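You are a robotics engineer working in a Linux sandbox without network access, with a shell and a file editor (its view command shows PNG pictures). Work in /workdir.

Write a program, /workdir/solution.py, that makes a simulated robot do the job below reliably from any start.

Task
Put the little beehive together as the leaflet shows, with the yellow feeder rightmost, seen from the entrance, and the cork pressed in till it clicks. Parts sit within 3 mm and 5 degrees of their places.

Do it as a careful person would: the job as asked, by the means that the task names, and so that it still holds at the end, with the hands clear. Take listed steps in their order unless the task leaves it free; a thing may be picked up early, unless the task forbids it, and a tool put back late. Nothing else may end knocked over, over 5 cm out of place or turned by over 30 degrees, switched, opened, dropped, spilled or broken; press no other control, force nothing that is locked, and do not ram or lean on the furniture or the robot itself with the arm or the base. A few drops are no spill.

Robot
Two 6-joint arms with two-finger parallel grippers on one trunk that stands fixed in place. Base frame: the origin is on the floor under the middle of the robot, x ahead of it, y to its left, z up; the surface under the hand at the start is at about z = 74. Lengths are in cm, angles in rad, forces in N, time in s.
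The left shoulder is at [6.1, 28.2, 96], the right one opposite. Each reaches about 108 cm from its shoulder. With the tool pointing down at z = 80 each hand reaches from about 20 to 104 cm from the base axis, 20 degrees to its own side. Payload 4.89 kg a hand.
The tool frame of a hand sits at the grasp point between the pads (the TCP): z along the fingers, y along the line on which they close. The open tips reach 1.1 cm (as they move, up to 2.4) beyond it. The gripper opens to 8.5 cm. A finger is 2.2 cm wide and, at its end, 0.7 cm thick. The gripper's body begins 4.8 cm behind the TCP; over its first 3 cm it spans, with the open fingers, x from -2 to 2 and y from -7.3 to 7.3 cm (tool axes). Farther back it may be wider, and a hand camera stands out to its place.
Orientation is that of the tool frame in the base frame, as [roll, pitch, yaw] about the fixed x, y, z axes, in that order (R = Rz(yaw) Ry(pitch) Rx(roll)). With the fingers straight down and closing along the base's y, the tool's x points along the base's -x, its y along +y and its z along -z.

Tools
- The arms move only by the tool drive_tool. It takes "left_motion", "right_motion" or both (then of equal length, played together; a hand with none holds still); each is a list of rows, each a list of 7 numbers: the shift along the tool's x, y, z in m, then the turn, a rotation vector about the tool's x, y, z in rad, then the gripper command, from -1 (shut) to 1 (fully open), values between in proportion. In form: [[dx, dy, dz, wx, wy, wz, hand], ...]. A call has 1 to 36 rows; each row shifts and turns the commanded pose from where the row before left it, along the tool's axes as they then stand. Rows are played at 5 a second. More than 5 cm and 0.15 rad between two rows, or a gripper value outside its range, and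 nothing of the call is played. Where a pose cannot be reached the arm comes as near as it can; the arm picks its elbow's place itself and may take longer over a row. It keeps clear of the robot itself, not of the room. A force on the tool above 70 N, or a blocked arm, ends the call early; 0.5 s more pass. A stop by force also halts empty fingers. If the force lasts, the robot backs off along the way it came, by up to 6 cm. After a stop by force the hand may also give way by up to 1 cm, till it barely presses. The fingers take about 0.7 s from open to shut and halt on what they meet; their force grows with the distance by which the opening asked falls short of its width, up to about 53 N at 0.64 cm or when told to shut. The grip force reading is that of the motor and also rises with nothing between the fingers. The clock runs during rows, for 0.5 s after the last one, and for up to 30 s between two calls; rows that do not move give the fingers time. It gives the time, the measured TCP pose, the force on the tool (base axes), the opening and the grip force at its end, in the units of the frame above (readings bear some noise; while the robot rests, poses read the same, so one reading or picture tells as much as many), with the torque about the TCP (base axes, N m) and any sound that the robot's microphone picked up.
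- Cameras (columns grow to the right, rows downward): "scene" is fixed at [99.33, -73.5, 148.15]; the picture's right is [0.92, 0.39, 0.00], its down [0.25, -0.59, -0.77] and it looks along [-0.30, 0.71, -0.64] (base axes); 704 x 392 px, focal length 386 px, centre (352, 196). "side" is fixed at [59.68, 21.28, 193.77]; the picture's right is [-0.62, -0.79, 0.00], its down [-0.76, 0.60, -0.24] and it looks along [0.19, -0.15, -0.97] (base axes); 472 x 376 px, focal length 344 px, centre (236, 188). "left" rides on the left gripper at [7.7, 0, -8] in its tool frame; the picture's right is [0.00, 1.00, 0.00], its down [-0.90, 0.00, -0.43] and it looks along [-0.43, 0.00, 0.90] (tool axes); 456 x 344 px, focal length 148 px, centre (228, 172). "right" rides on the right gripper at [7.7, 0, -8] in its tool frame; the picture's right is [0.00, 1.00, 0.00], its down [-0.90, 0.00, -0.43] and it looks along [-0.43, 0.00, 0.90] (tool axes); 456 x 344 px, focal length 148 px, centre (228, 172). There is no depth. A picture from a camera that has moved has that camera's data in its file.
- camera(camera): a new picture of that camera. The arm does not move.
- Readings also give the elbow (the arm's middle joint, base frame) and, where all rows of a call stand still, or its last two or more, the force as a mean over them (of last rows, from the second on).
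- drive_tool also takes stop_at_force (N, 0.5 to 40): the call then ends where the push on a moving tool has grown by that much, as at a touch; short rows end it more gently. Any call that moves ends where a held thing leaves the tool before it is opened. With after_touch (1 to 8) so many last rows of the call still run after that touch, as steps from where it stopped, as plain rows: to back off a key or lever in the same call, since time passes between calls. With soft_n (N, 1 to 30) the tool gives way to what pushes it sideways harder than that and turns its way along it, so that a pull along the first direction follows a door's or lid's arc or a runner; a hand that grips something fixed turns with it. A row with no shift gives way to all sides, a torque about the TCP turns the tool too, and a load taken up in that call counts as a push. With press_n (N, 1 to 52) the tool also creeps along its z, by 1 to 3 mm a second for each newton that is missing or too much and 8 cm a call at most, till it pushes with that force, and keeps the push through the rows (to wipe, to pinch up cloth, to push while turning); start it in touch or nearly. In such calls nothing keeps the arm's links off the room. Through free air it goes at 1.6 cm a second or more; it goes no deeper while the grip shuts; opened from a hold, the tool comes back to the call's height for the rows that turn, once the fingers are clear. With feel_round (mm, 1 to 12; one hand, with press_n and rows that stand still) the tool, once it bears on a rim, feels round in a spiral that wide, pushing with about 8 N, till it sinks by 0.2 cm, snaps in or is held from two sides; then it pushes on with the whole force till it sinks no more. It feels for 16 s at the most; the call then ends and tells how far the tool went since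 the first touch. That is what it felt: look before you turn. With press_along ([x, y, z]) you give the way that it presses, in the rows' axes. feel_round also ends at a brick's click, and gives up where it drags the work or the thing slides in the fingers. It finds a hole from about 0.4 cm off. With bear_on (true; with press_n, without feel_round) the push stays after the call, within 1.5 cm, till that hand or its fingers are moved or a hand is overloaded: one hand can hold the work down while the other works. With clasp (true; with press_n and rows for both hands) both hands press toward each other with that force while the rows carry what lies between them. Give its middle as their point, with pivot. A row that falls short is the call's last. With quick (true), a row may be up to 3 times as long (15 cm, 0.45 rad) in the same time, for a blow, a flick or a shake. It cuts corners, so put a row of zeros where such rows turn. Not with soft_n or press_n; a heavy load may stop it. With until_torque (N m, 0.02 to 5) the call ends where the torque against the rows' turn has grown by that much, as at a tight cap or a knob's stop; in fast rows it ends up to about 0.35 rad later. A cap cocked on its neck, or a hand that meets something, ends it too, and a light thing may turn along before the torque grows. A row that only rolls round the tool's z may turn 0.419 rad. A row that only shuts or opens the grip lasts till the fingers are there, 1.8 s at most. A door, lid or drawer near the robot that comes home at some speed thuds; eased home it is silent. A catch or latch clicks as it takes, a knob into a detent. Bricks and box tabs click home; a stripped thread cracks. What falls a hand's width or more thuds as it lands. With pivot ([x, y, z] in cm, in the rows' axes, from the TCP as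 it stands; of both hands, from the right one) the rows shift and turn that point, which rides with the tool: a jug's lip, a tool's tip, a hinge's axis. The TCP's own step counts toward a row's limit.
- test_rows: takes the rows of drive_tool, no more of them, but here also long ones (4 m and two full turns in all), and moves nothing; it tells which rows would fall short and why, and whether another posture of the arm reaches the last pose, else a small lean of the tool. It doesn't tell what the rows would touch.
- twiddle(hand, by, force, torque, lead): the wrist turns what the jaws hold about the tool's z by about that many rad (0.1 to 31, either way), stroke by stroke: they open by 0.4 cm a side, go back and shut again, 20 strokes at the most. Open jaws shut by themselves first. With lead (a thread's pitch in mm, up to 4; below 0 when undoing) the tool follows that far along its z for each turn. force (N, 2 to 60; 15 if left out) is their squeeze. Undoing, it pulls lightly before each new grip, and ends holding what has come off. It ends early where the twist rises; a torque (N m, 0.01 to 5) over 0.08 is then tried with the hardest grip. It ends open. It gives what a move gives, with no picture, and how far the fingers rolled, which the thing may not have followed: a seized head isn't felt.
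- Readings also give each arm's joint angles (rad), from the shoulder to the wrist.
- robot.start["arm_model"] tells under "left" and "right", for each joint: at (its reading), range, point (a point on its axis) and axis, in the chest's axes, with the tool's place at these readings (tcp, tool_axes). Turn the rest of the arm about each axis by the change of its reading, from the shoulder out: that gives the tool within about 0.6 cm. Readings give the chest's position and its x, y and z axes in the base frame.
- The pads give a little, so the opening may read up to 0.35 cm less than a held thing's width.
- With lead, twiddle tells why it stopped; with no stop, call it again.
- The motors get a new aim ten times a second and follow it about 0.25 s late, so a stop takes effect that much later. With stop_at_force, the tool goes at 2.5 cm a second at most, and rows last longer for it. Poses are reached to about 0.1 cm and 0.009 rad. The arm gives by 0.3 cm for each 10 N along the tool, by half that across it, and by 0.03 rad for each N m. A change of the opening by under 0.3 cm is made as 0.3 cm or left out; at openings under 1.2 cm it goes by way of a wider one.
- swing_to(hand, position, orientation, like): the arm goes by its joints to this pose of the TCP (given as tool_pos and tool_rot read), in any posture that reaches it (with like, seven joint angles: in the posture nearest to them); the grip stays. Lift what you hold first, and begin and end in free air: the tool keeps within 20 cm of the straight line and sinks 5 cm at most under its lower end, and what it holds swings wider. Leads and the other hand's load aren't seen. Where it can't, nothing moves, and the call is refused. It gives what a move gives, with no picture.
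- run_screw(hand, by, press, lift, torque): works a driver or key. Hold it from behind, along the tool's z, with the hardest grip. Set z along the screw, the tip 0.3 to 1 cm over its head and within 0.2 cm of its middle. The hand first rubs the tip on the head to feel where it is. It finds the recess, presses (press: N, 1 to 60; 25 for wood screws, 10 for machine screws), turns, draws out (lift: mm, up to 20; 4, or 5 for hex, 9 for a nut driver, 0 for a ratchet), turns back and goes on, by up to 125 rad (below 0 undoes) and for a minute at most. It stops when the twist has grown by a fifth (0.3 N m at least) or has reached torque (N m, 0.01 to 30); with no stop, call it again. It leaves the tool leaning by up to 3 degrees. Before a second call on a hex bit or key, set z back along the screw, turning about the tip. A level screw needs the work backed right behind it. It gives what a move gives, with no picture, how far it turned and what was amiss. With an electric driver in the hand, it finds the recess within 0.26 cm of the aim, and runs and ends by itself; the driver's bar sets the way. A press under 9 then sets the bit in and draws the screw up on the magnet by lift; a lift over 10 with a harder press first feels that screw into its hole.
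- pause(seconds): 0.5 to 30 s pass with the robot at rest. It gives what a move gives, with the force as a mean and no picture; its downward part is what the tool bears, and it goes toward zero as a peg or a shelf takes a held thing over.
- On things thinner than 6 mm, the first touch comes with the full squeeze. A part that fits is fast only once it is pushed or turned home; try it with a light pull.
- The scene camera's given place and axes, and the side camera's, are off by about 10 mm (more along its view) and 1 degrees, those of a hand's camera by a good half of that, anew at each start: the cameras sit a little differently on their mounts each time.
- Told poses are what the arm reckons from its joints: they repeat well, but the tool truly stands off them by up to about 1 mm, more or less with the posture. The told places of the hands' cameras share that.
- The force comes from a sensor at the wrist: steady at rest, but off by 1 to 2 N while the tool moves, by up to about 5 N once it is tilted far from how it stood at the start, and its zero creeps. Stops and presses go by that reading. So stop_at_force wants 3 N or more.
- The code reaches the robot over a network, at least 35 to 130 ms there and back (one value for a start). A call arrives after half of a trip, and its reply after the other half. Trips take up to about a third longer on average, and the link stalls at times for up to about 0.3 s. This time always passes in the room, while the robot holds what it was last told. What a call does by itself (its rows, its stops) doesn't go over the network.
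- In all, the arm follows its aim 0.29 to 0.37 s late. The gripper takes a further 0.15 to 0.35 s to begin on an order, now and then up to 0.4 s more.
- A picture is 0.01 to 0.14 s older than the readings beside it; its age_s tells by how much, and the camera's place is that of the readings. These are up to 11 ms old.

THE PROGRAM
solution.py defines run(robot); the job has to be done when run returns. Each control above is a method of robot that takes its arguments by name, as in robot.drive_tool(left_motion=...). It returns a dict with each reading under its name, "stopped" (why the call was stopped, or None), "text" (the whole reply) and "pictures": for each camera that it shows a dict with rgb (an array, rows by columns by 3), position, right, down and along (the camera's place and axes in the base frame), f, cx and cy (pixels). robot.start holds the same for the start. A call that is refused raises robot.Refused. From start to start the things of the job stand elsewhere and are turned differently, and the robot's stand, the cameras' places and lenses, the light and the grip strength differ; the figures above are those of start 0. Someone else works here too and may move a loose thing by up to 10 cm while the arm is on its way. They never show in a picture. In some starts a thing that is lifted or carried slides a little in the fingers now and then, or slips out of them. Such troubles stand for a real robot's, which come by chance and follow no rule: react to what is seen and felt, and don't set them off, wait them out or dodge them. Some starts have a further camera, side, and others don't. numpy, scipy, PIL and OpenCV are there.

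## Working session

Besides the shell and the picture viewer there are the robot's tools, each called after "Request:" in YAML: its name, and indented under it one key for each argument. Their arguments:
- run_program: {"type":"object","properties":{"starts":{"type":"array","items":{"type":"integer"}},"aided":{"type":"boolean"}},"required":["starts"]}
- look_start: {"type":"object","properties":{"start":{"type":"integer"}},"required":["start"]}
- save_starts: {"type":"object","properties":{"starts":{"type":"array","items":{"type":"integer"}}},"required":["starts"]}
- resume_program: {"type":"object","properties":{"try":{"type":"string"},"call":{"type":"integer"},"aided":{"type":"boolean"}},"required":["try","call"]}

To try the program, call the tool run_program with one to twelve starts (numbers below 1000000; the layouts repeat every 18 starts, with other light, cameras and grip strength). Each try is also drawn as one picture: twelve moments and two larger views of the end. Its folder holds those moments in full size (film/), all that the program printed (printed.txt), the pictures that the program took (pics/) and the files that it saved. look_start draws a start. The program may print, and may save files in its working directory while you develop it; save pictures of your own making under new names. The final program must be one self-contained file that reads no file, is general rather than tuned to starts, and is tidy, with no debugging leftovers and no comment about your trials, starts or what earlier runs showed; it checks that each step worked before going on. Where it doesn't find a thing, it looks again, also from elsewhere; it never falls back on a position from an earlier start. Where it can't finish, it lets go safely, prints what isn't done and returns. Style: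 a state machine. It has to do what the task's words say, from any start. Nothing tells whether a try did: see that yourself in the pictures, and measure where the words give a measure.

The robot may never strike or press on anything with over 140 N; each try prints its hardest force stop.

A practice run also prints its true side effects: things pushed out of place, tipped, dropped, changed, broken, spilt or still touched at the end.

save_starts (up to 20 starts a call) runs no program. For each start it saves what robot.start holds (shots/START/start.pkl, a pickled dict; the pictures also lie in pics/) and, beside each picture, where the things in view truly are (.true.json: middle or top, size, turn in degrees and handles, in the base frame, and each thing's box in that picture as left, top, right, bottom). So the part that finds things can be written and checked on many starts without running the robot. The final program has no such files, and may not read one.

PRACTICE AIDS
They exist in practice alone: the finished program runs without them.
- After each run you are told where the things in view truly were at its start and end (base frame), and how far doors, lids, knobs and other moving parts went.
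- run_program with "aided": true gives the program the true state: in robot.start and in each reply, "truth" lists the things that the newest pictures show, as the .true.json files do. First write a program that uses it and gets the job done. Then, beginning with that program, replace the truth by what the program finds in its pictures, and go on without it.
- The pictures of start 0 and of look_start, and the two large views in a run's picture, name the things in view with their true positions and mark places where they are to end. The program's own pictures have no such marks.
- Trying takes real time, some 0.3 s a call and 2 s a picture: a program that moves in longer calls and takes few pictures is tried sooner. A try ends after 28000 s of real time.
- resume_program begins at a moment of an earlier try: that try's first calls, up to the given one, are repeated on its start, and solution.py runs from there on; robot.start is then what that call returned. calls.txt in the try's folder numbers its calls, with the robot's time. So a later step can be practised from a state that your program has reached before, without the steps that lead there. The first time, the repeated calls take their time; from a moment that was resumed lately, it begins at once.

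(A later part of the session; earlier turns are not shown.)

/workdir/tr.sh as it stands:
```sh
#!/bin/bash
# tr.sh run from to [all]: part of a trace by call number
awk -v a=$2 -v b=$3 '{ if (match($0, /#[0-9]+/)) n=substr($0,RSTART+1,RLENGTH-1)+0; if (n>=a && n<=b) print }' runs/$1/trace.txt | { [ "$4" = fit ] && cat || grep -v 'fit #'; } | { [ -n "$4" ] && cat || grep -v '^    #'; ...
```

View /tmp/a.png

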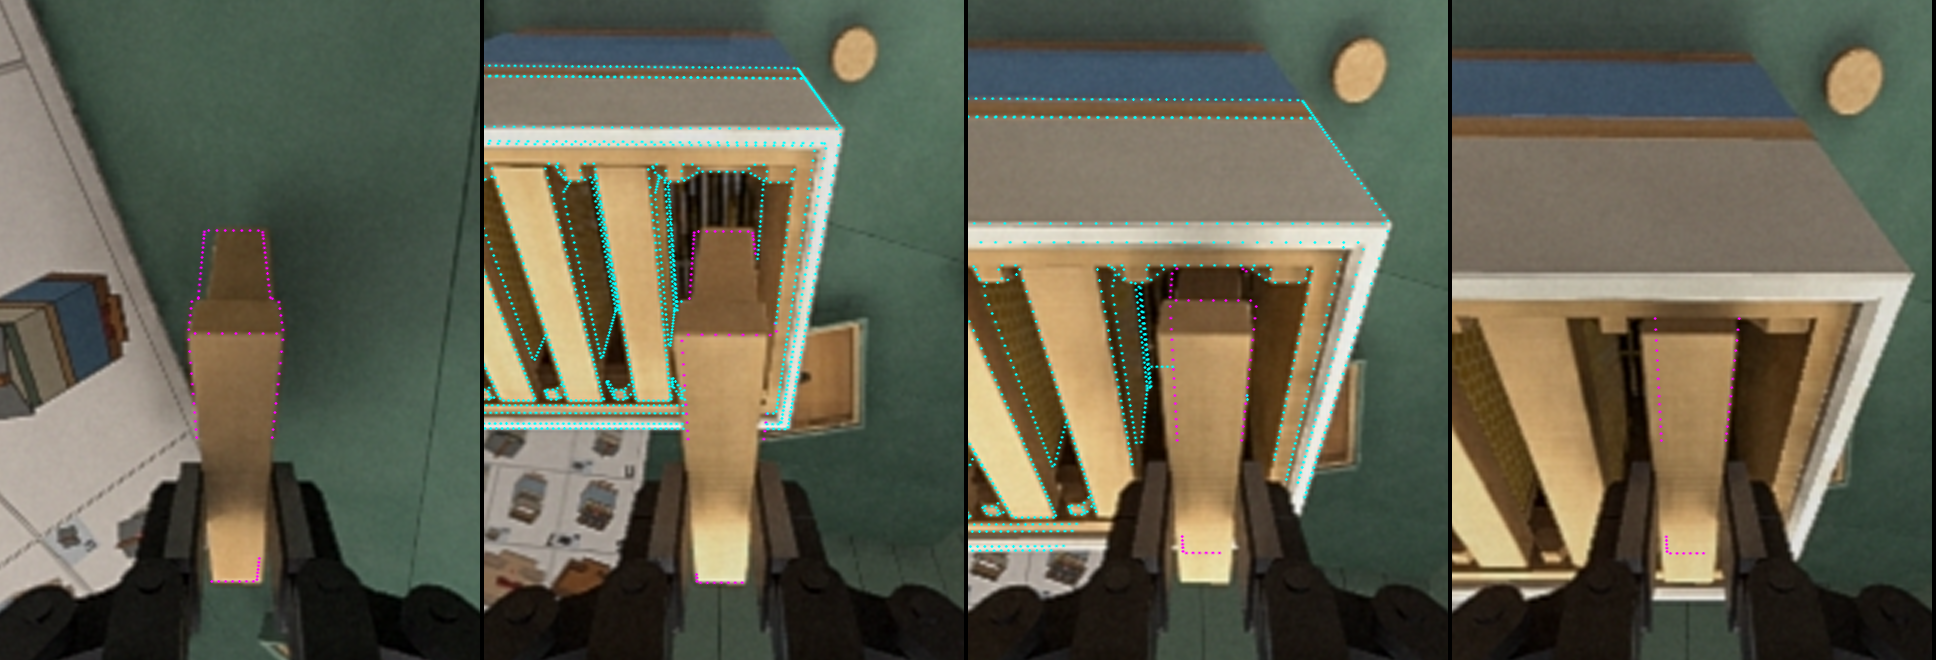

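```bash
cd /workdir && for r in 026_start74 026_start77 026_start79 026_start82 026_start83 025_start65 012_start39; do echo "-- $r"; grep -v "fit #" runs/$r/trace.txt | grep -B7 "left the fingers" | grep -E "^ +#" | sed -e 's/  */ /g' | cut -c1-130 | tail -4; done; echo; ./tr.sh 026_start74 115 133 all | cut -c1-260
```

```text
-- 026_start74
 #85 t135 l rows 2 [70.46, 43.26, 87.09] w 1.79 F [0.4, 0.3, 0.5] T [-0.05, 0.05, 0.01]
 #86 t142 l rows 28 {'stop_at_force': 14} [70.44, 43.26, 98.92] w 1.79 F [0.0, 0.6, -0.2] T [-0.08, -0.01, -0.02]
 #88 t144 l rows 12 [82.9, 13.66, 102.58] w 0.0 F [0.1, -0.3, 0.6] T [0.05, 0.02, 0.0] heard: thud stopped in row 11 (left hand): 
-- 026_start77
 #458 t738 r rows 2 [89.86, -47.99, 77.54] w 3.0 F [0.2, 0.8, 0.5] T [-0.11, 0.03, 0.01]
 #459 t740 r rows 6 {'stop_at_force': 14} [89.82, -47.99, 79.51] w 3.0 F [0.3, 0.5, -0.1] T [-0.07, 0.03, 0.0]
 #461 t742 r rows 18 [75.52, -25.17, 104.25] w 0.0 F [0.3, 0.8, -0.2] T [-0.13, 0.04, 0.0] heard: thud stopped in row 11 (right ha
-- 026_start79
 #301 t464 r rows 2 [83.88, -31.38, 86.39] w 3.36 F [-1.7, -0.6, 0.8] T [0.06, -0.21, -0.05]
 #302 t467 r rows 12 {'stop_at_force': 4} [84.05, -31.49, 81.87] w 3.36 F [-1.7, -0.4, 1.6] T [0.01, -0.19, -0.04]
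 #304 t468 r rows 2 [84.05, -31.46, 81.77] w 1.79 F [-1.2, -0.6, 1.4] T [0.03, -0.13, -0.02]
 #305 t470 r rows 24 {'stop_at_force': 14} [84.04, -31.46, 85.08] w 0.0 F [-1.4, -0.7, 0.8] T [0.05, -0.17, -0.02] stopped in row 
-- 026_start82
 #180 t295 l rows 2 [65.53, 19.1, 77.59] w 1.19 F [-0.9, 0.9, 0.7] T [-0.12, -0.12, 0.06]
 #181 t296 l rows 6 {'stop_at_force': 14} [65.51, 19.1, 79.56] w 1.19 F [-0.9, 0.1, -1.8] T [-0.04, -0.04, 0.0]
 #183 t298 l rows 7 [65.47, 19.08, 87.31] w 0.0 F [-0.6, 0.6, -0.5] T [-0.1, -0.08, 0.0] stopped in row 5 (left hand): the held th
-- 026_start83
 #325 t576 r rows 2 [73.61, -36.14, 81.73] w 1.79 F [-0.9, -0.6, 0.8] T [0.05, -0.04, 0.05]
 #326 t578 r rows 6 {'stop_at_force': 14} [73.64, -36.16, 83.91] w 1.79 F [-1.1, -1.2, -0.2] T [0.09, -0.12, 0.06]
 #328 t580 r rows 6 [73.63, -36.15, 91.96] w 1.79 F [-0.8, -0.8, -0.2] T [0.05, -0.08, 0.05]
 #329 t582 r rows 15 [81.87, -11.44, 104.24] w 0.0 F [-0.2, -1.0, 0.7] T [0.09, 0.05, 0.04] heard: thud stopped in row 9 (right ha
-- 025_start65
 #93 t171 l rows 27 {'stop_at_force': 14} [66.92, 47.8, 89.17] w 0.0 F [-0.1, -0.7, -0.3] T [0.11, -0.01, -0.02] stopped in row 5 
 #150 t257 l rows 2 [75.38, 46.95, 86.57] w 1.8 F [-0.1, -0.2, 0.7] T [0.0, -0.03, -0.01]
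 #151 t263 l rows 27 {'stop_at_force': 14} [75.29, 47.03, 98.18] w 1.8 F [-0.1, 0.0, -0.1] T [0.01, -0.02, -0.02]
 #154 t269 l rows 13 [89.17, 24.23, 101.55] w 0.0 F [-0.2, 0.6, 0.5] T [-0.1, -0.04, -0.02]
-- 012_start39
 #333 t583 r rows 2 [97.67, -17.06, 82.18] w 1.83 F [2.2, 0.7, 1.7] T [0.06, 0.27, 0.11]
 #334 t585 r rows 6 {'stop_at_force': 14} [97.7, -17.05, 83.82] w 1.83 F [2.5, 0.5, -2.5] T [0.12, 0.31, 0.1]
 #336 t586 r rows 2 [97.68, -17.05, 84.39] w 1.83 F [2.0, 0.4, -1.9] T [0.06, 0.25, 0.05]
 #337 t588 r rows 17 [94.01, -14.71, 98.26] w 0.0 F [1.6, 0.3, -1.3] T [0.02, 0.21, 0.02] stopped in row 6 (right hand): the held 

 locate queen excluder True err [ 0.02 -0.01 -0.02] yaw 0.0 tilt 0.1/0
 locate deep rack True 
 locate deep rack True 
 locate deep frame True err [0.1 0.03 0.08] yaw 0.1 tilt 0.5/0
 locate deep rack True 
 locate deep frame True err [0.02 0.03 0.1 ] yaw 0.2 tilt 0.4/0
 locate deep rack True 
 locate feeder True err [0.15 0.02 0.05] yaw -0.2 tilt 0.9/0
 station [71.23 28.53 77.1 ]
 FOUND deep frame [ 76.12 28.37 76.69 -112.62 -14.41 120.83] err [-0.06 0.18 -0.14] yaw 68.6 tilt 85.6/88
CHOOSE #115 real 378
== deep frame at [ 76.12 28.37 76.69 -112.62 -14.41 120.83] left lean 90 cant 0 pinch [ 0.47 -5.97 9.2 ] w1.2 open 2.2/3.0 cost 14.4 -> table [ 96.87 54. 78.67 -64.37 -64
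APPROACH #115 real 401
 #116 t251 l rows 24 [67.67, 34.58, 88.97] w 8.51 F [-0.1, -0.8, 0.1] T [0.09, -0.03, -0.02]
 #117 t253 l rows 2 [67.67, 34.57, 88.97] w 2.2 F [-0.1, -0.8, 0.5] T [0.11, -0.04, -0.03]
 locate deep frame True err [-0.01 0.02 -0.11] yaw 69.0 tilt 88.2/88
GRASP #118 real 413
 #119 t254 l rows 2 [67.63, 34.6, 88.96] w 2.2 F [-0.1, -0.6, 0.0] T [0.09, -0.01, -0.01]
 #120 t259 l rows 20 sf4 [67.53, 34.55, 80.79] w 2.2 F [0.0, -0.4, 0.4] T [0.06, 0.0, -0.01]
 locate deep frame True err [-0.01 0.02 0.03] yaw 68.6 tilt 86.7/88
 locate deep frame True err [-0.02 0.01 0.03] yaw 68.6 tilt 86.8/88
 #122 t261 l rows 2 sf4 [67.48, 34.5, 81.18] w 2.2 F [-0.2, -0.4, 0.2] T [0.07, -0.01, -0.02]
 #123 t262 l rows 2 [67.48, 34.5, 81.18] w 1.22 F [-0.2, -0.4, 0.4] T [0.07, -0.03, -0.02]
 #124 t268 l rows 24 sf14 [67.51, 34.45, 91.05] w 1.22 F [-0.2, -0.8, -0.3] T [0.13, -0.01, -0.03]
 hold [-0.01 0. -0. 0. -0.36 0. ] err [ 0.01 -0.03 0.02] yaw 66.6 tilt 87.0/88
CARRY #125 real 424
 #126 t269 l rows 2 [67.53, 34.44, 91.43] w 1.22 F [-0.5, -0.5, -0.1] T [0.1, -0.06, -0.02]
 #127 t272 l rows 12 [88.39, 51.98, 95.01] w 1.22 F [-2.1, 0.6, 1.3] T [-0.3, -0.07, -0.29] left hand out of reach, approached as far as the arm can: row 11 (row 11: the 
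SET_DOWN #127 real 427
 hold [-0.01 0. -0. 0. -0.36 0. ] err [-0.04 -0.09 0.04] yaw 1.4 tilt 83.2/83
 #129 t274 l rows 2 sf5.0 [88.39, 51.98, 94.95] w 1.22 F [-2.2, 0.6, 1.1] T [-0.27, -0.07, -0.28]
 #130 t274 l rows 18 sf5.0 [88.39, 51.99, 94.81] w 1.22 F [-2.3, 0.8, 0.9] T [-0.29, -0.07, -0.28] left hand out of reach, approached as far as the arm can: row 1 (row 1:
 TROUBLE Trouble('the left arm fell short of its pose')
RECOVER #130 real 430
 #131 t295 l rows 21 sf5.0 [88.39, 51.98, 94.81] w 1.22 F [-2.3, 0.9, 0.6] T [-0.25, -0.05, -0.29] left hand out of reach, approached as far as the arm can: row 1 (row 1:
 TROUBLE Trouble('the left arm fell short of its pose')
RECOVER #131 real 464
 #132 t296 l rows 21 sf5.0 [88.4, 51.99, 94.81] w 1.22 F [-2.1, 0.6, 0.6] T [-0.22, -0.04, -0.27] left hand out of reach, approached as far as the arm can: row 1 (row 1: 
 TROUBLE Trouble('the left arm fell short of its pose')
RECOVER #132 real 465
 #133 t297 l rows 21 sf5.0 [88.38, 51.98, 94.72] w 1.22 F [-1.9, 1.4, 0.8] T [-0.3, -0.06, -0.24] left hand out of reach, approached as far as the arm can: row 1 (row 1: 
 TROUBLE Trouble('the left arm fell short of its pose')
RECOVER #133 real 466
```

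```bash
cd /workdir && cat dev/debug.py dev/drop.py; grep -n "#130 \|#131 " runs/026_start74/trace.txt | cut -c1-700
```

```text
# ================= DEBUG
import pickle as _pk, time as _tm
np.set_printoptions(precision=2, suppress=True, linewidth=200)
_STATE = [None, None]; _SEARCH = []; _DROPPED = []; _RNG = []; _LOG = []; _TRUTH = [None]; _N = [0]; _T0 = _tm.time(); _F = []
_NAMES = {'hive floor':FLOOR,'entrance block':BLOCK,'deep hive box':DEEP_BOX,'deep frame':DEEP_FRAME,'frame feeder':FEEDER,'queen excluder':EXCLUDER,'shallow hive box':SHALLOW_BOX,'shallow frame':SHALLOW_FRAME,'inner cover':COVER,'cork bung':CORK,'hive roof':ROOF}
def _say(*a):
    if not _F: _F.append(open('trace.txt', 'w'))
    print(*a, file=_F[0], flush=True)
def _six(T): return np.r_[T[:3, 3], np.degrees(rotation_vector(T))]
def _err(kind, pose):
    c = carried(pose, kind.model.middle)
    T = [t for t in _TRUTH[0] or [] if _NAMES.get(t['name']) is kind]
    if not T: return ''
    t = min(T, key=lambda t: np.linalg.norm(t['centre'] - c))
    return f"err {c - t['centre']} yaw {np.degrees(wrapped(yaw_of(pose) - np.radians(t['yaw']), np.pi)):.1f} tilt {np.degrees(tilt_of(pose)):.1f}/{t['tilt']}"
_DROP = {}; _LOW = []; _Z = [0]
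def _drop(robot, kw):
    name, b = _STATE
    if not _DROP or name not in ('grasp', 'carry') or not b.hand.held or b.hand.held in _DROPPED or b.attempts > 1 or _LOW and b.hand.held.place is None and (b.hand.held.pose[2, 3] > _Z[0] + 0.5 + 4 * (name == 'carry') or name == 'carry' and np.abs(np.array(kw[b.hand.name + '_motion'])[:, :3]).sum() > 0.2): return None
    if not _RNG: _RNG.append(np.random.default_rng(int(robot.start['pictures']['scene']['rgb'].sum())))
    key = b.hand.name + '_motion'; rows = kw[key]
    if np.abs(np.array(rows)[:, :3]).sum() < 0.03 or _RNG[0].random() > _DROP.get(b.hand.held.kind, 0) * (0.15 if b.hand.held.kind in RACK_OF and _Z[0] > 75.3 else 1): return None
    _DROPPED.append(b.hand.held); k = _RNG[0].integers(1, len(rows) + 1)
    r = robot.drive_tool(**{key: rows[:k] + [[0] * 6 + [2 * (b.plan.pinch.width + 1.0) / 8.5 - 1]] * 3})
    print(f'#{_N[0]} DROP', b.hand.held.kind.name, 'in', name, 'at', r[b.hand.name + '_tool_pos'])
    _N[0] += 1
    return robot.drive_tool(**{key: [[0] * 6 + [-1]] * 4})
class _Spy:
    def __init__(s, robot): s.r = robot; s.start = robot.start; s.Refused = robot.Refused
    def __getattr__(s, name):
        def call(**kw):
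            r = (name == 'drive_tool' and _drop(s.r, kw)) or getattr(s.r, name)(**kw); _N[0] += 1
            if name == 'camera': _TRUTH[0] = r.get('truth'); return r
            for h in HANDS:
                if h + '_motion' in kw:
                    extra = [l for l in r['text'].split('\n') if not l.startswith(('left_', 'right_', 'chest', 'time_s', 'left joints', 'right joints', 'truth'))]
                    extra = [l.replace('the force on the tool changed by as much as was asked; the commanded pose now lies on the row\'s line, as far along as the tool got', 'TOUCH') for l in extra]
                    _say(f"    #{_N[0]} t{r['time_s']:.0f} {h[0]} rows {len(kw[h + '_motion'])}", {k: v for k, v in kw.items() if 'motion' not in k} or '', r[h + '_tool_pos'], 'w', r[h + '_width'], 'F', r[h + '_wrist_force'], 'T', r[h + '_torque'], *extra)
            return r
        return call
_fit = fit
def fit(views, group, guess, others, leeway, reaches=(8, 3)):
    f = _fit(views, group, guess, others, leeway, reaches)
    if reaches != (8, 3):
        _say(f"      fit #{_N[0]} n{len(views)} match {f.match:.2f} {reaches[0]} moved {_six(inverse(guess) @ f.pose)}")
        names = {id(k.model): k.name for k in INVENTORY}; names[id(TABLE[0])] = 'table'
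        pack = lambda L: [(names[id(m)], p) for m, p in L]
        _LOG.append(dict(n=_N[0], views=[(v.n, v.pose, v.opening, v.hand, v.mount, pack(v.carrying)) for v in views], group=pack(group), guess=guess, others=pack(others), leeway=leeway, reaches=reaches, pose=f.pose, match=f.match, truth=_TRUTH[0]))
    return f
_misfit = misfit; _M = [None]
def misfit(thing, goal):
    r = _misfit(thing, goal); _M[0] = f"aside {r[0]:.2f} proud {r[1]:.2f}"; _say('      misfit', _M[0]); return r
_view_of = Hand.view_of
def _vo(self, picture, opening):
    v = _view_of(self, picture, opening); v.n, v.opening, v.hand, v.mount = _N[0], opening, self.name, self.mount_error; return v
Hand.view_of = _vo
def _wrap(name, after=None):
    f = getattr(Builder, name)
    def g(self, *a, **k):
        if after is None: _say(f"{name.upper()} #{_N[0]} real {_tm.time() - _T0:.0f}")
        if after is None: _STATE[:] = name, self
        before = list(self.scene.things)
        if name == 'grasp': _Z[0] = self.plan.thing.pose[2, 3]
        if name == 'search': _SEARCH.append(dict(n=_N[0], things=[(t.kind.name, t.pose) for t in before], last=self.scene.lost and self.scene.lost.pose, views=[]))
        try: r = f(self, *a, **k)
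        except Exception as e:
            if after is None: _say('  TROUBLE', repr(e)); print(f'#{_N[0]}', name, 'TROUBLE', repr(e)[:150])
            raise
        if after: after(self, r, *a)
        elif name == 'choose' and r is State.APPROACH:
            p = self.plan; _say(f"== {p.thing.kind.name} at {_six(p.thing.pose)} {HANDS[p.side]} lean {np.degrees(tilt_of(p.grasp @ turn(y=np.pi))):.0f} cant {np.degrees(apart(p.grasp, p.taking)[1]):.0f} pinch {p.pinch.tips[:3, 3]} w{p.pinch.width} open {p.opening}/{p.release} cost {p.cost:.1f} -> {'DRAG' if p.dragging else 'hive' if p.place is not None else 'table'} {_six(p.goal)} attempt {self.attempts}")
            if p.dragging or p.thing.tipped: print(f'#{_N[0]}', 'drag' if p.dragging else 'turn', p.thing.kind.name, 'to', p.goal[:3, 3].round(), 'up', p.goal[2, :3].round(1), f'cost {p.cost:.0f}')
        elif name == 'check':
            _say('  CHECKED', self.plan.thing.kind.name, f"m {_LOG[-2]['match']:.2f} {_LOG[-1]['match']:.2f}", _M[0], 'OK', _err(self.plan.thing.kind, self.plan.thing.pose))
        elif name == 'search':
            new = [t for t in self.scene.things if t not in before]
            for t in new: _say('  FOUND', t.kind.name, _six(t.pose), _err(t.kind, t.pose)); print(f'#{_N[0]} found', t.kind.name, t.middle.round(1), 'up', t.pose[2, :3], _err(t.kind, t.pose))
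        elif name == 'survey':
            for t in self.scene.things: _say('  ', t.kind.name, _six(t.pose))
        _pk.dump(_LOG, open('fits.pkl', 'wb')) if name in ('finish', 'recover') else None
        return r
    setattr(Builder, name, g)
for _s in State:
    if _s is not State.DONE: _wrap(_s.name.lower())
_wrap('look_round', lambda s, r, p: (_SEARCH[-1]['views'].extend((v.n, v.pose, v.opening, v.hand, v.mount, []) for v in r), _SEARCH[-1].setdefault('truth', []).append(_TRUTH[0]), _say('      station', p), _pk.dump(_SEARCH, open('search.pkl', 'wb'))))
_wrap('locate', lambda s, r, t, v: _say('      locate', t.kind.name, r, _err(t.kind, t.pose)))
_wrap('look_holding', lambda s, r: _say('      hold', _six(s.hand.hold @ s.plan.grasp), _err(s.hand.held.kind, s.hand.held.pose)))
_wrap('locate_hive', lambda s, r, *a: _say('      hive', _six(s.scene.floor.pose), [_err(t.kind, t.pose) for t in sorted(s.scene.hive, key=lambda t: t.points[:, 2].max())][-1]))
_wrap('lower', lambda s, r, *a: _say('      lower', *a, f'-> {(s.hand.held.pose - s.goal)[2, 3]:.2f}'))
def run(robot):
    try: Builder(_Spy(robot)).run()
    finally: _pk.dump(_LOG, open('fits.pkl', 'wb'))
    print('calls', _N[0], 'real', round(_tm.time() - _T0))
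_DROP.update({BLOCK: 0.25, DEEP_BOX: 0.1, DEEP_FRAME: 0.12, FEEDER: 0.15, EXCLUDER: 0.15, SHALLOW_BOX: 0.15, SHALLOW_FRAME: 0.15, COVER: 0.2, CORK: 0.4, ROOF: 0.2})
445:    #130 t274 l rows 18 {'stop_at_force': 5.0} [88.39, 51.99, 94.81] w 1.22 F [-2.3, 0.8, 0.9] T [-0.29, -0.07, -0.28] left hand out of reach, approached as far as the arm can: row 1 (row 1: the arm would meet the robot's body; short by 0.3 cm and 0.0 rad)
447:RECOVER #130 real 430
448:    #131 t295 l rows 21 {'stop_at_force': 5.0} [88.39, 51.98, 94.81] w 1.22 F [-2.3, 0.9, 0.6] T [-0.25, -0.05, -0.29] left hand out of reach, approached as far as the arm can: row 1 (row 1: the arm would meet the robot's body; short by 0.4 cm and 0.0 rad)
450:RECOVER #131 real 464
```

```bash
cd /workdir && grep -rl "test_rows" dev runs/*/printed.txt runs/*/calls.txt 2>/dev/null | head -3; grep -n "^== shallow frame" runs/026_start83/trace.txt | cut -c1-200; ./tr.sh 026_start83 395 432 all | cut -c1-140
```

```text
767:== shallow frame at [ 62.81 -23.56  74.    -0.22  -2.51   3.02] left lean 10 cant 0 pinch [0.  0.  5.6] w1.8 open 3.4/2.2 cost 1.3 -> hive [85.27 15.14 91.76 -0.01 -0.   89.91] attempt 1
833:== shallow frame at [ 67.56 -25.32  75.62  -0.05  -0.07   2.82] left lean 10 cant 0 pinch [0.  0.  5.1] w1.8 open 3.4/2.2 cost 0.8 -> hive [85.2  11.83 91.79  0.01  0.02 89.94] attempt 1
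908:== shallow frame at [ 74.73 -36.58  73.98  -0.1    0.24  71.86] right lean 30 cant 0 pinch [0.  0.  5.1] w1.8 open 3.4/2.2 cost 2.2 -> hive [85.18  8.35 91.79 -0.05  0.1  89.92] attempt 1
1017:== shallow frame at [ 66.72   0.52  76.08  86.88  50.7  -73.46] right lean 90 cant 0 pinch [0.8 2.5 3.3] w6.6 open 8.2/8.2 cost 7.6 -> table [ 77.13  29.16  78.62 -67.12 -51.5   61.91] attempt 3
1056:== shallow frame at [ 77.04  29.06  78.74 -69.25 -50.51  63.22] left lean 20 cant 0 pinch [0.  0.  5.1] w1.8 open 3.4/3.4 cost 4.4 -> table [ 66.  24.  74.   0.   0. 165.] attempt 4
1097:== shallow frame at [ 66.09  24.04  73.99   0.01   0.01 165.56] left lean 10 cant 0 pinch [0.  1.8 5.1] w1.8 open 3.4/2.2 cost 1.2 -> hive [85.18  8.35 91.79 -0.05  0.1  89.92] attempt 5
1402:== shallow frame at [ 69.66  29.86  74.64  -0.15  -0.2  105.24] left lean 10 cant 0 pinch [0.  0.  5.1] w1.8 open 3.4/2.2 cost 1.0 -> hive [84.97  8.31 91.76 -0.06  0.03 89.41] attempt 7
1468:== shallow frame at [97.04  2.63 73.95 -0.73 -2.27  8.81] right lean 20 cant 22 pinch [ 0.  -3.6  5.6] w1.8 open 3.4/2.2 cost 5.2 -> hive [ 84.92   4.81  91.8   -0.04  -0.16 -90.63] attempt 1
1676:== shallow frame at [ 86.09   5.31  95.51  19.34 -14.22 -88.16] left lean 0 cant 0 pinch [0.  0.  5.1] w1.8 open 3.4/3.4 cost 3.1 -> table [ 70.  26.  74.   0.   0. -75.] attempt 3
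1714:== shallow frame at [ 70.05  25.92  74.02   0.01   0.01 -74.53] left lean 20 cant 0 pinch [0.  0.  5.6] w1.8 open 3.4/2.2 cost 1.7 -> hive [ 84.94   4.89  91.73  -0.13  -0.43 -89.97] attempt 4
 #395 t743 l rows 16 sf5.0 [82.98, 8.41, 104.85] w 1.79 F [-0.6, -0.7, 2.1] T [0.12, -0.04, 0.03]  TOUCH
 lower 2.8 -> 5.42
 hold [ 0.09 0. 0.78 -0. -0.04 0. ] err [ 0.35 0. -0.16] yaw -0.0 tilt 0.1/8
 hive [ 85.16 10.07 74.02 -0.12 0.07 -90.17] err [ 0. -0.02 0.07] yaw -0.2 tilt 0.1/0
 #397 t744 l rows 2 sf5.0 [82.95, 8.32, 104.83] w 1.79 F [-1.1, -0.4, 2.4] T [0.11, -0.09, 0.02]
 #398 t746 l rows 9 sf5.0 [82.94, 8.32, 104.83] w 1.79 F [-0.5, -0.9, 2.3] T [0.15, -0.07, 0.02]  TOUCH
 lower -0.5 [0. 0.] -> 4.55
 hold [ 0.09 0. 0.78 -0. -0.04 0. ] err [ 0.31 0.01 -0.18] yaw -0.0 tilt 0.1/8
 hive [ 85.15 10.08 74. -0.13 0.06 -90.15] err [-0.01 -0. 0.05] yaw -0.2 tilt 0.1/0
 #400 t747 l rows 4 sf14 [82.92, 8.31, 105.74] w 1.79 F [-0.6, -0.5, 1.4] T [0.08, -0.04, 0.0]
 hold [ 0.09 0. 0.78 -0. -0.04 0. ] err [ 0.29 -0.01 -0.17] yaw 0.5 tilt 0.1/8
 hive [ 85.16 10.07 73.99 -0.13 0.06 -90.17] err [ 0. -0.01 0.04] yaw -0.2 tilt 0.1/0
 #402 t749 l rows 2 sf5.0 [82.81, 8.33, 105.73] w 1.79 F [-0.3, -1.0, 1.1] T [0.18, 0.0, 0.05]
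 #403 t750 l rows 11 sf5.0 [82.83, 8.35, 104.85] w 1.79 F [-0.8, -0.5, 2.6] T [0.1, -0.06, 0.02]  TOUCH
 lower -0.5 [0. 0.14] -> 4.59
 hold [ 0.09 0. 0.78 -0. -0.04 0. ] err [ 0.3 0.05 -0.16] yaw -0.0 tilt 0.1/8
 hive [ 85.15 10.09 74. -0.14 0.05 -90.02] err [-0. 0.01 0.05] yaw -0.0 tilt 0.1/0
 #405 t752 l rows 4 sf14 [82.77, 8.36, 105.74] w 1.79 F [-1.7, -0.5, 1.4] T [0.09, -0.18, -0.01]
 hold [ 0.09 0. 0.78 -0. -0.04 0. ] err [ 0.34 -0.04 -0.17] yaw -0.0 tilt 0.1/8
 hive [ 85.15 10.08 74.01 -0.11 0.03 -90.06] err [-0.02 -0.01 0.06] yaw -0.1 tilt 0.1/0
 #407 t754 l rows 2 sf5.0 [83.1, 8.35, 105.78] w 1.79 F [-1.1, -0.7, 1.1] T [0.1, -0.08, 0.02]
 #408 t755 l rows 12 sf5.0 [83.11, 8.35, 104.82] w 1.79 F [0.3, -1.1, 2.5] T [0.15, 0.06, 0.05]  TOUCH
 lower -0.5 [ 0. -0.14] -> 4.54
 hold [ 0.09 0. 0.78 -0. -0.04 0. ] err [ 0.38 -0.05 -0.19] yaw -0.0 tilt 0.1/8
 hive [ 85.16 10.08 74.02 -0.11 0.03 -90.06] err [-0.01 0. 0.07] yaw -0.1 tilt 0.1/0
 #410 t757 l rows 4 sf14 [83.07, 8.35, 105.74] w 1.79 F [-0.5, -0.2, 0.9] T [0.06, -0.05, 0.01]
 hold [ 0.09 0. 0.78 -0. -0.04 0. ] err [ 0.34 -0.05 -0.17] yaw -0.0 tilt 0.1/8
 hive [ 85.17 10.07 74.02 -0.06 -0. -90.17] err [-0.02 -0.01 0.07] yaw -0.2 tilt 0.1/0
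 #412 t759 l rows 2 sf5.0 [82.89, 8.53, 105.73] w 1.79 F [-0.6, -0.8, 1.7] T [0.17, -0.03, 0.04]
 #413 t760 l rows 11 sf5.0 [82.93, 8.49, 104.86] w 1.79 F [0.0, -1.0, 3.2] T [0.15, -0.01, 0.05]  TOUCH
 lower -0.5 [0.14 0. ] -> 4.58
 hold [ 0.09 0. 0.78 -0. -0.04 0. ] err [ 0.3 -0.02 -0.15] yaw -0.0 tilt 0.1/8
 hive [ 85.13 10.09 74.01 -0.14 0.07 -90.14] err [-0.02 0.01 0.06] yaw -0.1 tilt 0.1/0
 #415 t762 l rows 4 sf14 [82.91, 8.5, 105.73] w 1.79 F [-0.1, -0.7, 0.5] T [0.11, 0.01, 0.01]
 hold [ 0.09 0. 0.78 -0. -0.04 0. ] err [ 0.38 0. -0.18] yaw -0.0 tilt 0.1/8
 hive [ 85.16 10.08 74.01 -0.13 0.05 -90.06] err [-0. -0. 0.06] yaw -0.1 tilt 0.1/0
 #417 t764 l rows 2 sf5.0 [82.91, 8.17, 105.72] w 1.79 F [-0.3, -0.4, 1.3] T [0.08, 0.01, 0.02]
 #418 t765 l rows 11 sf5.0 [82.92, 8.18, 104.84] w 1.79 F [-0.9, -0.9, 2.4] T [0.13, 0.02, 0.06]  TOUCH
 lower -0.5 [-0.14 0. ] -> 4.56
 hold [ 0.09 0. 0.78 -0. -0.04 0. ] err [ 0.38 0.02 -0.18] yaw -0.5 tilt 0.5/9
 hive [ 85.15 10.06 73.99 -0.15 0.06 -90.14] err [-0. -0.02 0.04] yaw -0.1 tilt 0.1/0
 #420 t767 l rows 4 sf14 [82.9, 8.18, 105.75] w 1.79 F [-0.7, -1.0, 1.2] T [0.15, -0.06, 0.0]
 hold [ 0.09 0. 0.78 -0. -0.04 0. ] err [ 0.35 0.02 -0.17] yaw -0.5 tilt 0.5/9
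 hive [ 85.16 10.07 74.02 -0.11 0.06 -90.08] err [-0. -0.02 0.07] yaw -0.1 tilt 0.1/0
 #422 t769 l rows 2 sf5.0 [82.72, 8.38, 105.72] w 1.79 F [-0.8, -0.7, 0.5] T [0.13, -0.09, 0.03]
 #423 t770 l rows 11 sf5.0 [82.72, 8.36, 104.85] w 1.79 F [0.1, -0.8, 2.8] T [0.12, 0.04, 0.04]  TOUCH
 lower -0.5 [0. 0.28] -> 4.56
 hold [ 0.09 0. 0.78 -0. -0.04 0. ] err [ 0.29 -0.03 -0.16] yaw 0.1 tilt 0.1/9
 hive [ 85.15 10.07 74.02 -0.13 0.06 -90.16] err [-0.01 -0.01 0.07] yaw -0.2 tilt 0.1/0
 #425 t772 l rows 4 sf14 [82.7, 8.3, 105.74] w 1.79 F [-0.4, -0.6, 1.1] T [0.09, 0.0, 0.02]
 hold [ 0.09 0. 0.78 -0. -0.04 0. ] err [ 0.37 0.01 -0.07] yaw 0.1 tilt 0.1/9
 hive [ 85.14 10.09 74.02 -0.09 0.01 -90.11] err [-0.04 0.01 0.07] yaw -0.1 tilt 0.1/0
 #427 t774 l rows 3 sf5.0 [83.16, 8.39, 105.72] w 1.79 F [-1.0, -0.2, 1.1] T [0.02, -0.09, 0.01]
 #428 t776 l rows 11 sf5.0 [83.14, 8.39, 104.79] w 1.79 F [-0.4, -0.9, 2.9] T [0.12, 0.05, 0.04]  TOUCH
 lower -0.5 [ 0. -0.28] -> 4.51
 hold [ 0.09 0. 0.78 -0. -0.04 0. ] err [ 0.31 0. -0.12] yaw 0.1 tilt 0.1/9
 hive [ 85.15 10.06 74.01 -0.12 0.04 -90.02] err [-0.01 -0.02 0.06] yaw -0.0 tilt 0.1/0
 #430 t777 l rows 4 sf14 [83.13, 8.41, 105.65] w 1.79 F [-1.1, -0.6, 0.7] T [0.09, -0.13, 0.01]
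 hold [ 0.09 0. 0.78 -0. -0.04 0. ] err [ 0.4 0.02 -0.16] yaw 0.1 tilt 0.1/9
 hive [ 85.15 10.08 74.01 -0.07 0. -90.13] err [-0.03 -0.01 0.06] yaw -0.1 tilt 0.1/0
 #432 t779 l rows 2 sf5.0 [82.73, 8.46, 105.7] w 1.79 F [-0.3, -0.6, 0.6] T [0.11, -0.01, 0.0]
```

```bash
cd /workdir && ./tr.sh 026_start83 383 396 fit | cut -c1-140; echo ...; ./tr.sh 026_start83 510 563 all | grep -v "^ #5[2-5]" | cut -c1-140 | awk 'NR<26 || NR>48'
```

```text
 fit #383 n1 match 0.90 3 moved [0.02 0.07 0.03 0.01 0.01 0.09]
 fit #383 n1 match 0.90 12 moved [0.02 0.07 0.03 0.02 0. 0.1 ]
 locate shallow frame True err [ 0.05 -0.02 0.03] yaw -0.3 tilt 0.0/0
GRASP #383 real 785
 #384 t726 l rows 2 [65.51, 21.78, 85.06] w 3.35 F [-0.4, 0.0, 2.1] T [-0.06, -0.01, -0.03]
 #385 t728 l rows 9 sf4 [65.44, 21.82, 81.7] w 3.35 F [0.0, -0.6, 3.1] T [0.01, 0.06, 0.01]
 fit #386 n1 match 0.84 3 moved [-0.02 -0.08 0. -0.2 -0.01 -0.01]
 fit #386 n1 match 0.85 12 moved [-0.02 -0.09 -0. -0.22 -0.01 -0. ]
 locate shallow frame True err [0.09 0.05 0. ] yaw -0.4 tilt 0.2/0
 fit #386 n2 match 0.85 3 moved [ 0.01 0.04 0.02 -0.12 -0.01 0.01]
 fit #386 n2 match 0.85 12 moved [ 0.01 0.04 0.03 -0.12 -0. 0.01]
 locate shallow frame True err [0.07 0.01 0.02] yaw -0.3 tilt 0.1/0
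 #387 t730 l rows 2 [65.45, 21.82, 81.72] w 1.79 F [0.2, -0.3, 2.9] T [-0.03, 0.08, 0.0]
 #388 t732 l rows 6 sf14 [65.47, 21.83, 83.66] w 1.79 F [-0.7, -1.0, 1.5] T [0.1, -0.08, -0.05]
 fit #389 n1 match 0.81 3 moved [-0.02 -0. 0.01 0.02 -0.09 0. ]
 fit #389 n1 match 0.81 12 moved [-0.02 0. 0.51 0.02 -0.09 -0. ]
 hold [-0.05 0. -0.04 -0. -0.04 0. ] err [-0.06 0.04 -0.02] yaw -0.2 tilt 0.2/0
CARRY #389 real 789
 #390 t736 l rows 15 [88.92, 18.83, 108.84] w 1.79 F [-0.9, -0.3, 1.3] T [0.07, -0.08, 0.02]
 fit #391 n1 match 0.38 3 moved [-0.01 -0. 0. -0. -0.02 0.09]
 fit #391 n1 match 0.42 12 moved [-0. -0. -0.33 -0. -0.01 0.02]
 hold [-0.05 0. -0.04 -0. -0.04 0. ] err [0.29 0.02 0.66] yaw -0.1 tilt 0.1/8
 fit #391 n1 match 0.59 3 moved [-0.02 -0.03 -0.01 0.02 0.07 0. ]
 fit #391 n1 match 0.59 12 moved [-0.02 -0.03 -0.01 0.02 0.07 0.01]
 hive [ 85.19 10.02 74.03 -0.07 -0.04 -90.08] err [-0. -0.05 0.08] yaw -0.1 tilt 0.1/0
 #392 t738 l rows 5 [82.83, 8.21, 108.93] w 1.79 F [0.7, -0.8, 1.7] T [0.14, 0.17, 0.02]
SEAT #392 real 794
 fit #393 n1 match 0.42 3 moved [ 0.02 -0. -0. 0. 0.05 -0.12]
 fit #393 n1 match 0.45 12 moved [ 0.01 0. -0.26 -0.02 0. -0.02]
 hold [-0.05 0. -0.04 -0. -0.04 0. ] err [0.3 0. 0.65] yaw -0.0 tilt 0.1/8
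 fit #393 n1 match 0.68 3 moved [ 0.05 -0.02 -0.03 0.04 0.01 0.02]
 fit #393 n1 match 0.68 12 moved [ 0.05 -0.02 -0.03 0.03 0.01 0.02]
 hive [ 85.2 10.07 74. -0.03 0.02 -90.06] err [ 0.01 -0.03 0.05] yaw -0.1 tilt 0.0/0
 #394 t740 l rows 2 sf5.0 [83.03, 8.38, 108.93] w 1.79 F [-0.5, -0.6, 1.5] T [0.1, -0.01, 0.04]
 #395 t743 l rows 16 sf5.0 [82.98, 8.41, 104.85] w 1.79 F [-0.6, -0.7, 2.1] T [0.12, -0.04, 0.03]  TOUCH
 lower 2.8 -> 5.42
 fit #396 n1 match 0.42 3 moved [ 0.01 -0. -0. 0.01 0.03 -0.01]
 fit #396 n1 match 0.50 12 moved [ 0.01 0. -0.33 -0. 0.02 0.04]
 hold [ 0.09 0. 0.78 -0. -0.04 0. ] err [ 0.35 0. -0.16] yaw -0.0 tilt 0.1/8
 fit #396 n1 match 0.68 3 moved [ 0.01 0. 0.02 0.12 0.03 -0.11]
 fit #396 n1 match 0.68 12 moved [ 0.01 0. 0.02 0.12 0.03 -0.11]
 hive [ 85.16 10.07 74.02 -0.12 0.07 -90.17] err [ 0. -0.02 0.07] yaw -0.2 tilt 0.1/0
...
 locate shallow frame True err [ 0.1 -0.2 -0.04] yaw -0.2 tilt 0.1/0
GRASP #510 real 915
 #511 t881 r rows 2 [96.8, -1.94, 92.86] w 3.43 F [-0.2, 0.0, -2.2] T [0.06, -0.08, 0.01]
 #512 t886 r rows 25 sf4 [96.73, -1.94, 82.05] w 3.43 F [0.1, -0.3, -1.5] T [0.06, 0.0, 0.05]
 locate shallow frame True err [ 0.07 -0.22 -0.04] yaw -0.2 tilt 0.4/0
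 locate shallow frame True err [ 0.08 -0.22 -0.05] yaw -0.2 tilt 0.3/0
 #514 t888 r rows 2 [96.72, -1.93, 82.17] w 1.85 F [-0.3, -0.6, 0.6] T [0.13, -0.02, 0.07]
 #515 t890 r rows 6 sf14 [96.72, -1.88, 83.94] w 1.85 F [-0.3, -0.7, -2.3] T [0.12, -0.08, 0.03]
 hold [-0.06 0. -0.05 0. 0.38 0. ] err [ 0.3 -0.19 0.16] yaw -1.3 tilt 22.2/19
CARRY #516 real 921
 #517 t893 r rows 6 [96.72, -1.87, 93.0] w 1.85 F [-0.2, -0.4, -2.2] T [0.08, -0.08, 0.02]
 #518 t897 r rows 17 [83.43, -0.31, 109.41] w 1.85 F [-0.3, -1.2, 0.0] T [0.12, 0.02, 0.05]
 hold [-0.06 0. -0.05 0. 0.38 0. ] err [-0.06 -0.37 0.11] yaw -1.3 tilt 0.6/3
 hive [ 85.14 9.98 73.94 0.05 -0.12 -90.66] err [ 0.2 -0.1 -0.01] yaw 0.3 tilt 0.1/0
SEAT #520 real 927
 hold [-0.06 0. -0.05 0. 0.38 0. ] err [-0.06 -0.36 0.07] yaw -0.7 tilt 0.2/4
 hive [ 85.15 9.97 73.94 0.04 -0.07 -90.6 ] err [ 0.22 -0.12 -0.01] yaw 0.4 tilt 0.1/0
 lower 2.8 -> 5.15
 hold [ 0.05 -0. 0.22 0. 0.38 0. ] err [-0.2 -0.23 -0.36] yaw -0.7 tilt 0.3/5
 hive [ 85.25 9.88 73.98 -0.09 -0.02 -89.79] err [ 0.16 -0.09 0.03] yaw 0.2 tilt 0.1/0
 lower -0.5 [0. 0.] -> 4.50
 hold [ 0.05 -0. 0.22 0. 0.38 0. ] err [-0.32 -0.16 -0.66] yaw 0.2 tilt 0.3/8
 hive [ 85.22 9.87 73.98 -0.06 -0.06 -89.89] err [ 0.12 -0.1 0.03] yaw 0.1 tilt 0.1/0
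 hold [0.42 0.01 1.23 0. 0.38 0. ] err [-0.31 -0.16 -1.73] yaw 0.2 tilt 0.3/8
 hive [ 85.21 9.88 73.98 -0.09 -0.04 -89.79] err [ 0.12 -0.09 0.03] yaw 0.2 tilt 0.1/0
 hold [0.42 0.01 1.23 0. 0.38 0. ] err [-0.51 -0.1 -2.25] yaw -0.4 tilt 0.4/13
 hive [ 86.11 10.06 74.11 -0.05 0.02 -90.26] err [ 0.32 -0.03 -0.24] yaw -0.3 tilt 0.0/3
 lower -0.5 [0.14 0. ] -> 1.21
 hold [0.61 0.01 1.77 0. 0.38 0. ] err [-0.71 -0.06 -3.3 ] yaw -0.2 tilt 0.2/18
 hive [ 86.38 10.09 74.16 -0.06 0.05 -90.17] err [ 0.1 -0.01 -0.19] yaw -0.2 tilt 0.1/3
 #560 t944 r rows 8 sf8 [81.69, 4.71, 105.55] w 2.16 F [-0.6, -1.1, -0.1] T [0.11, -0.06, 0.02]
CHECK #560 real 1000
 #562 t945 r rows 3 [84.71, -0.51, 107.62] w 2.16 F [-0.8, -0.6, -0.4] T [0.02, -0.09, 0.01]
 misfit aside 0.05 proud -0.01
 TROUBLE Trouble("the shallow frame isn't seen in its place")
RECOVER #563 real 1002
SEARCH #563 real 1002
```

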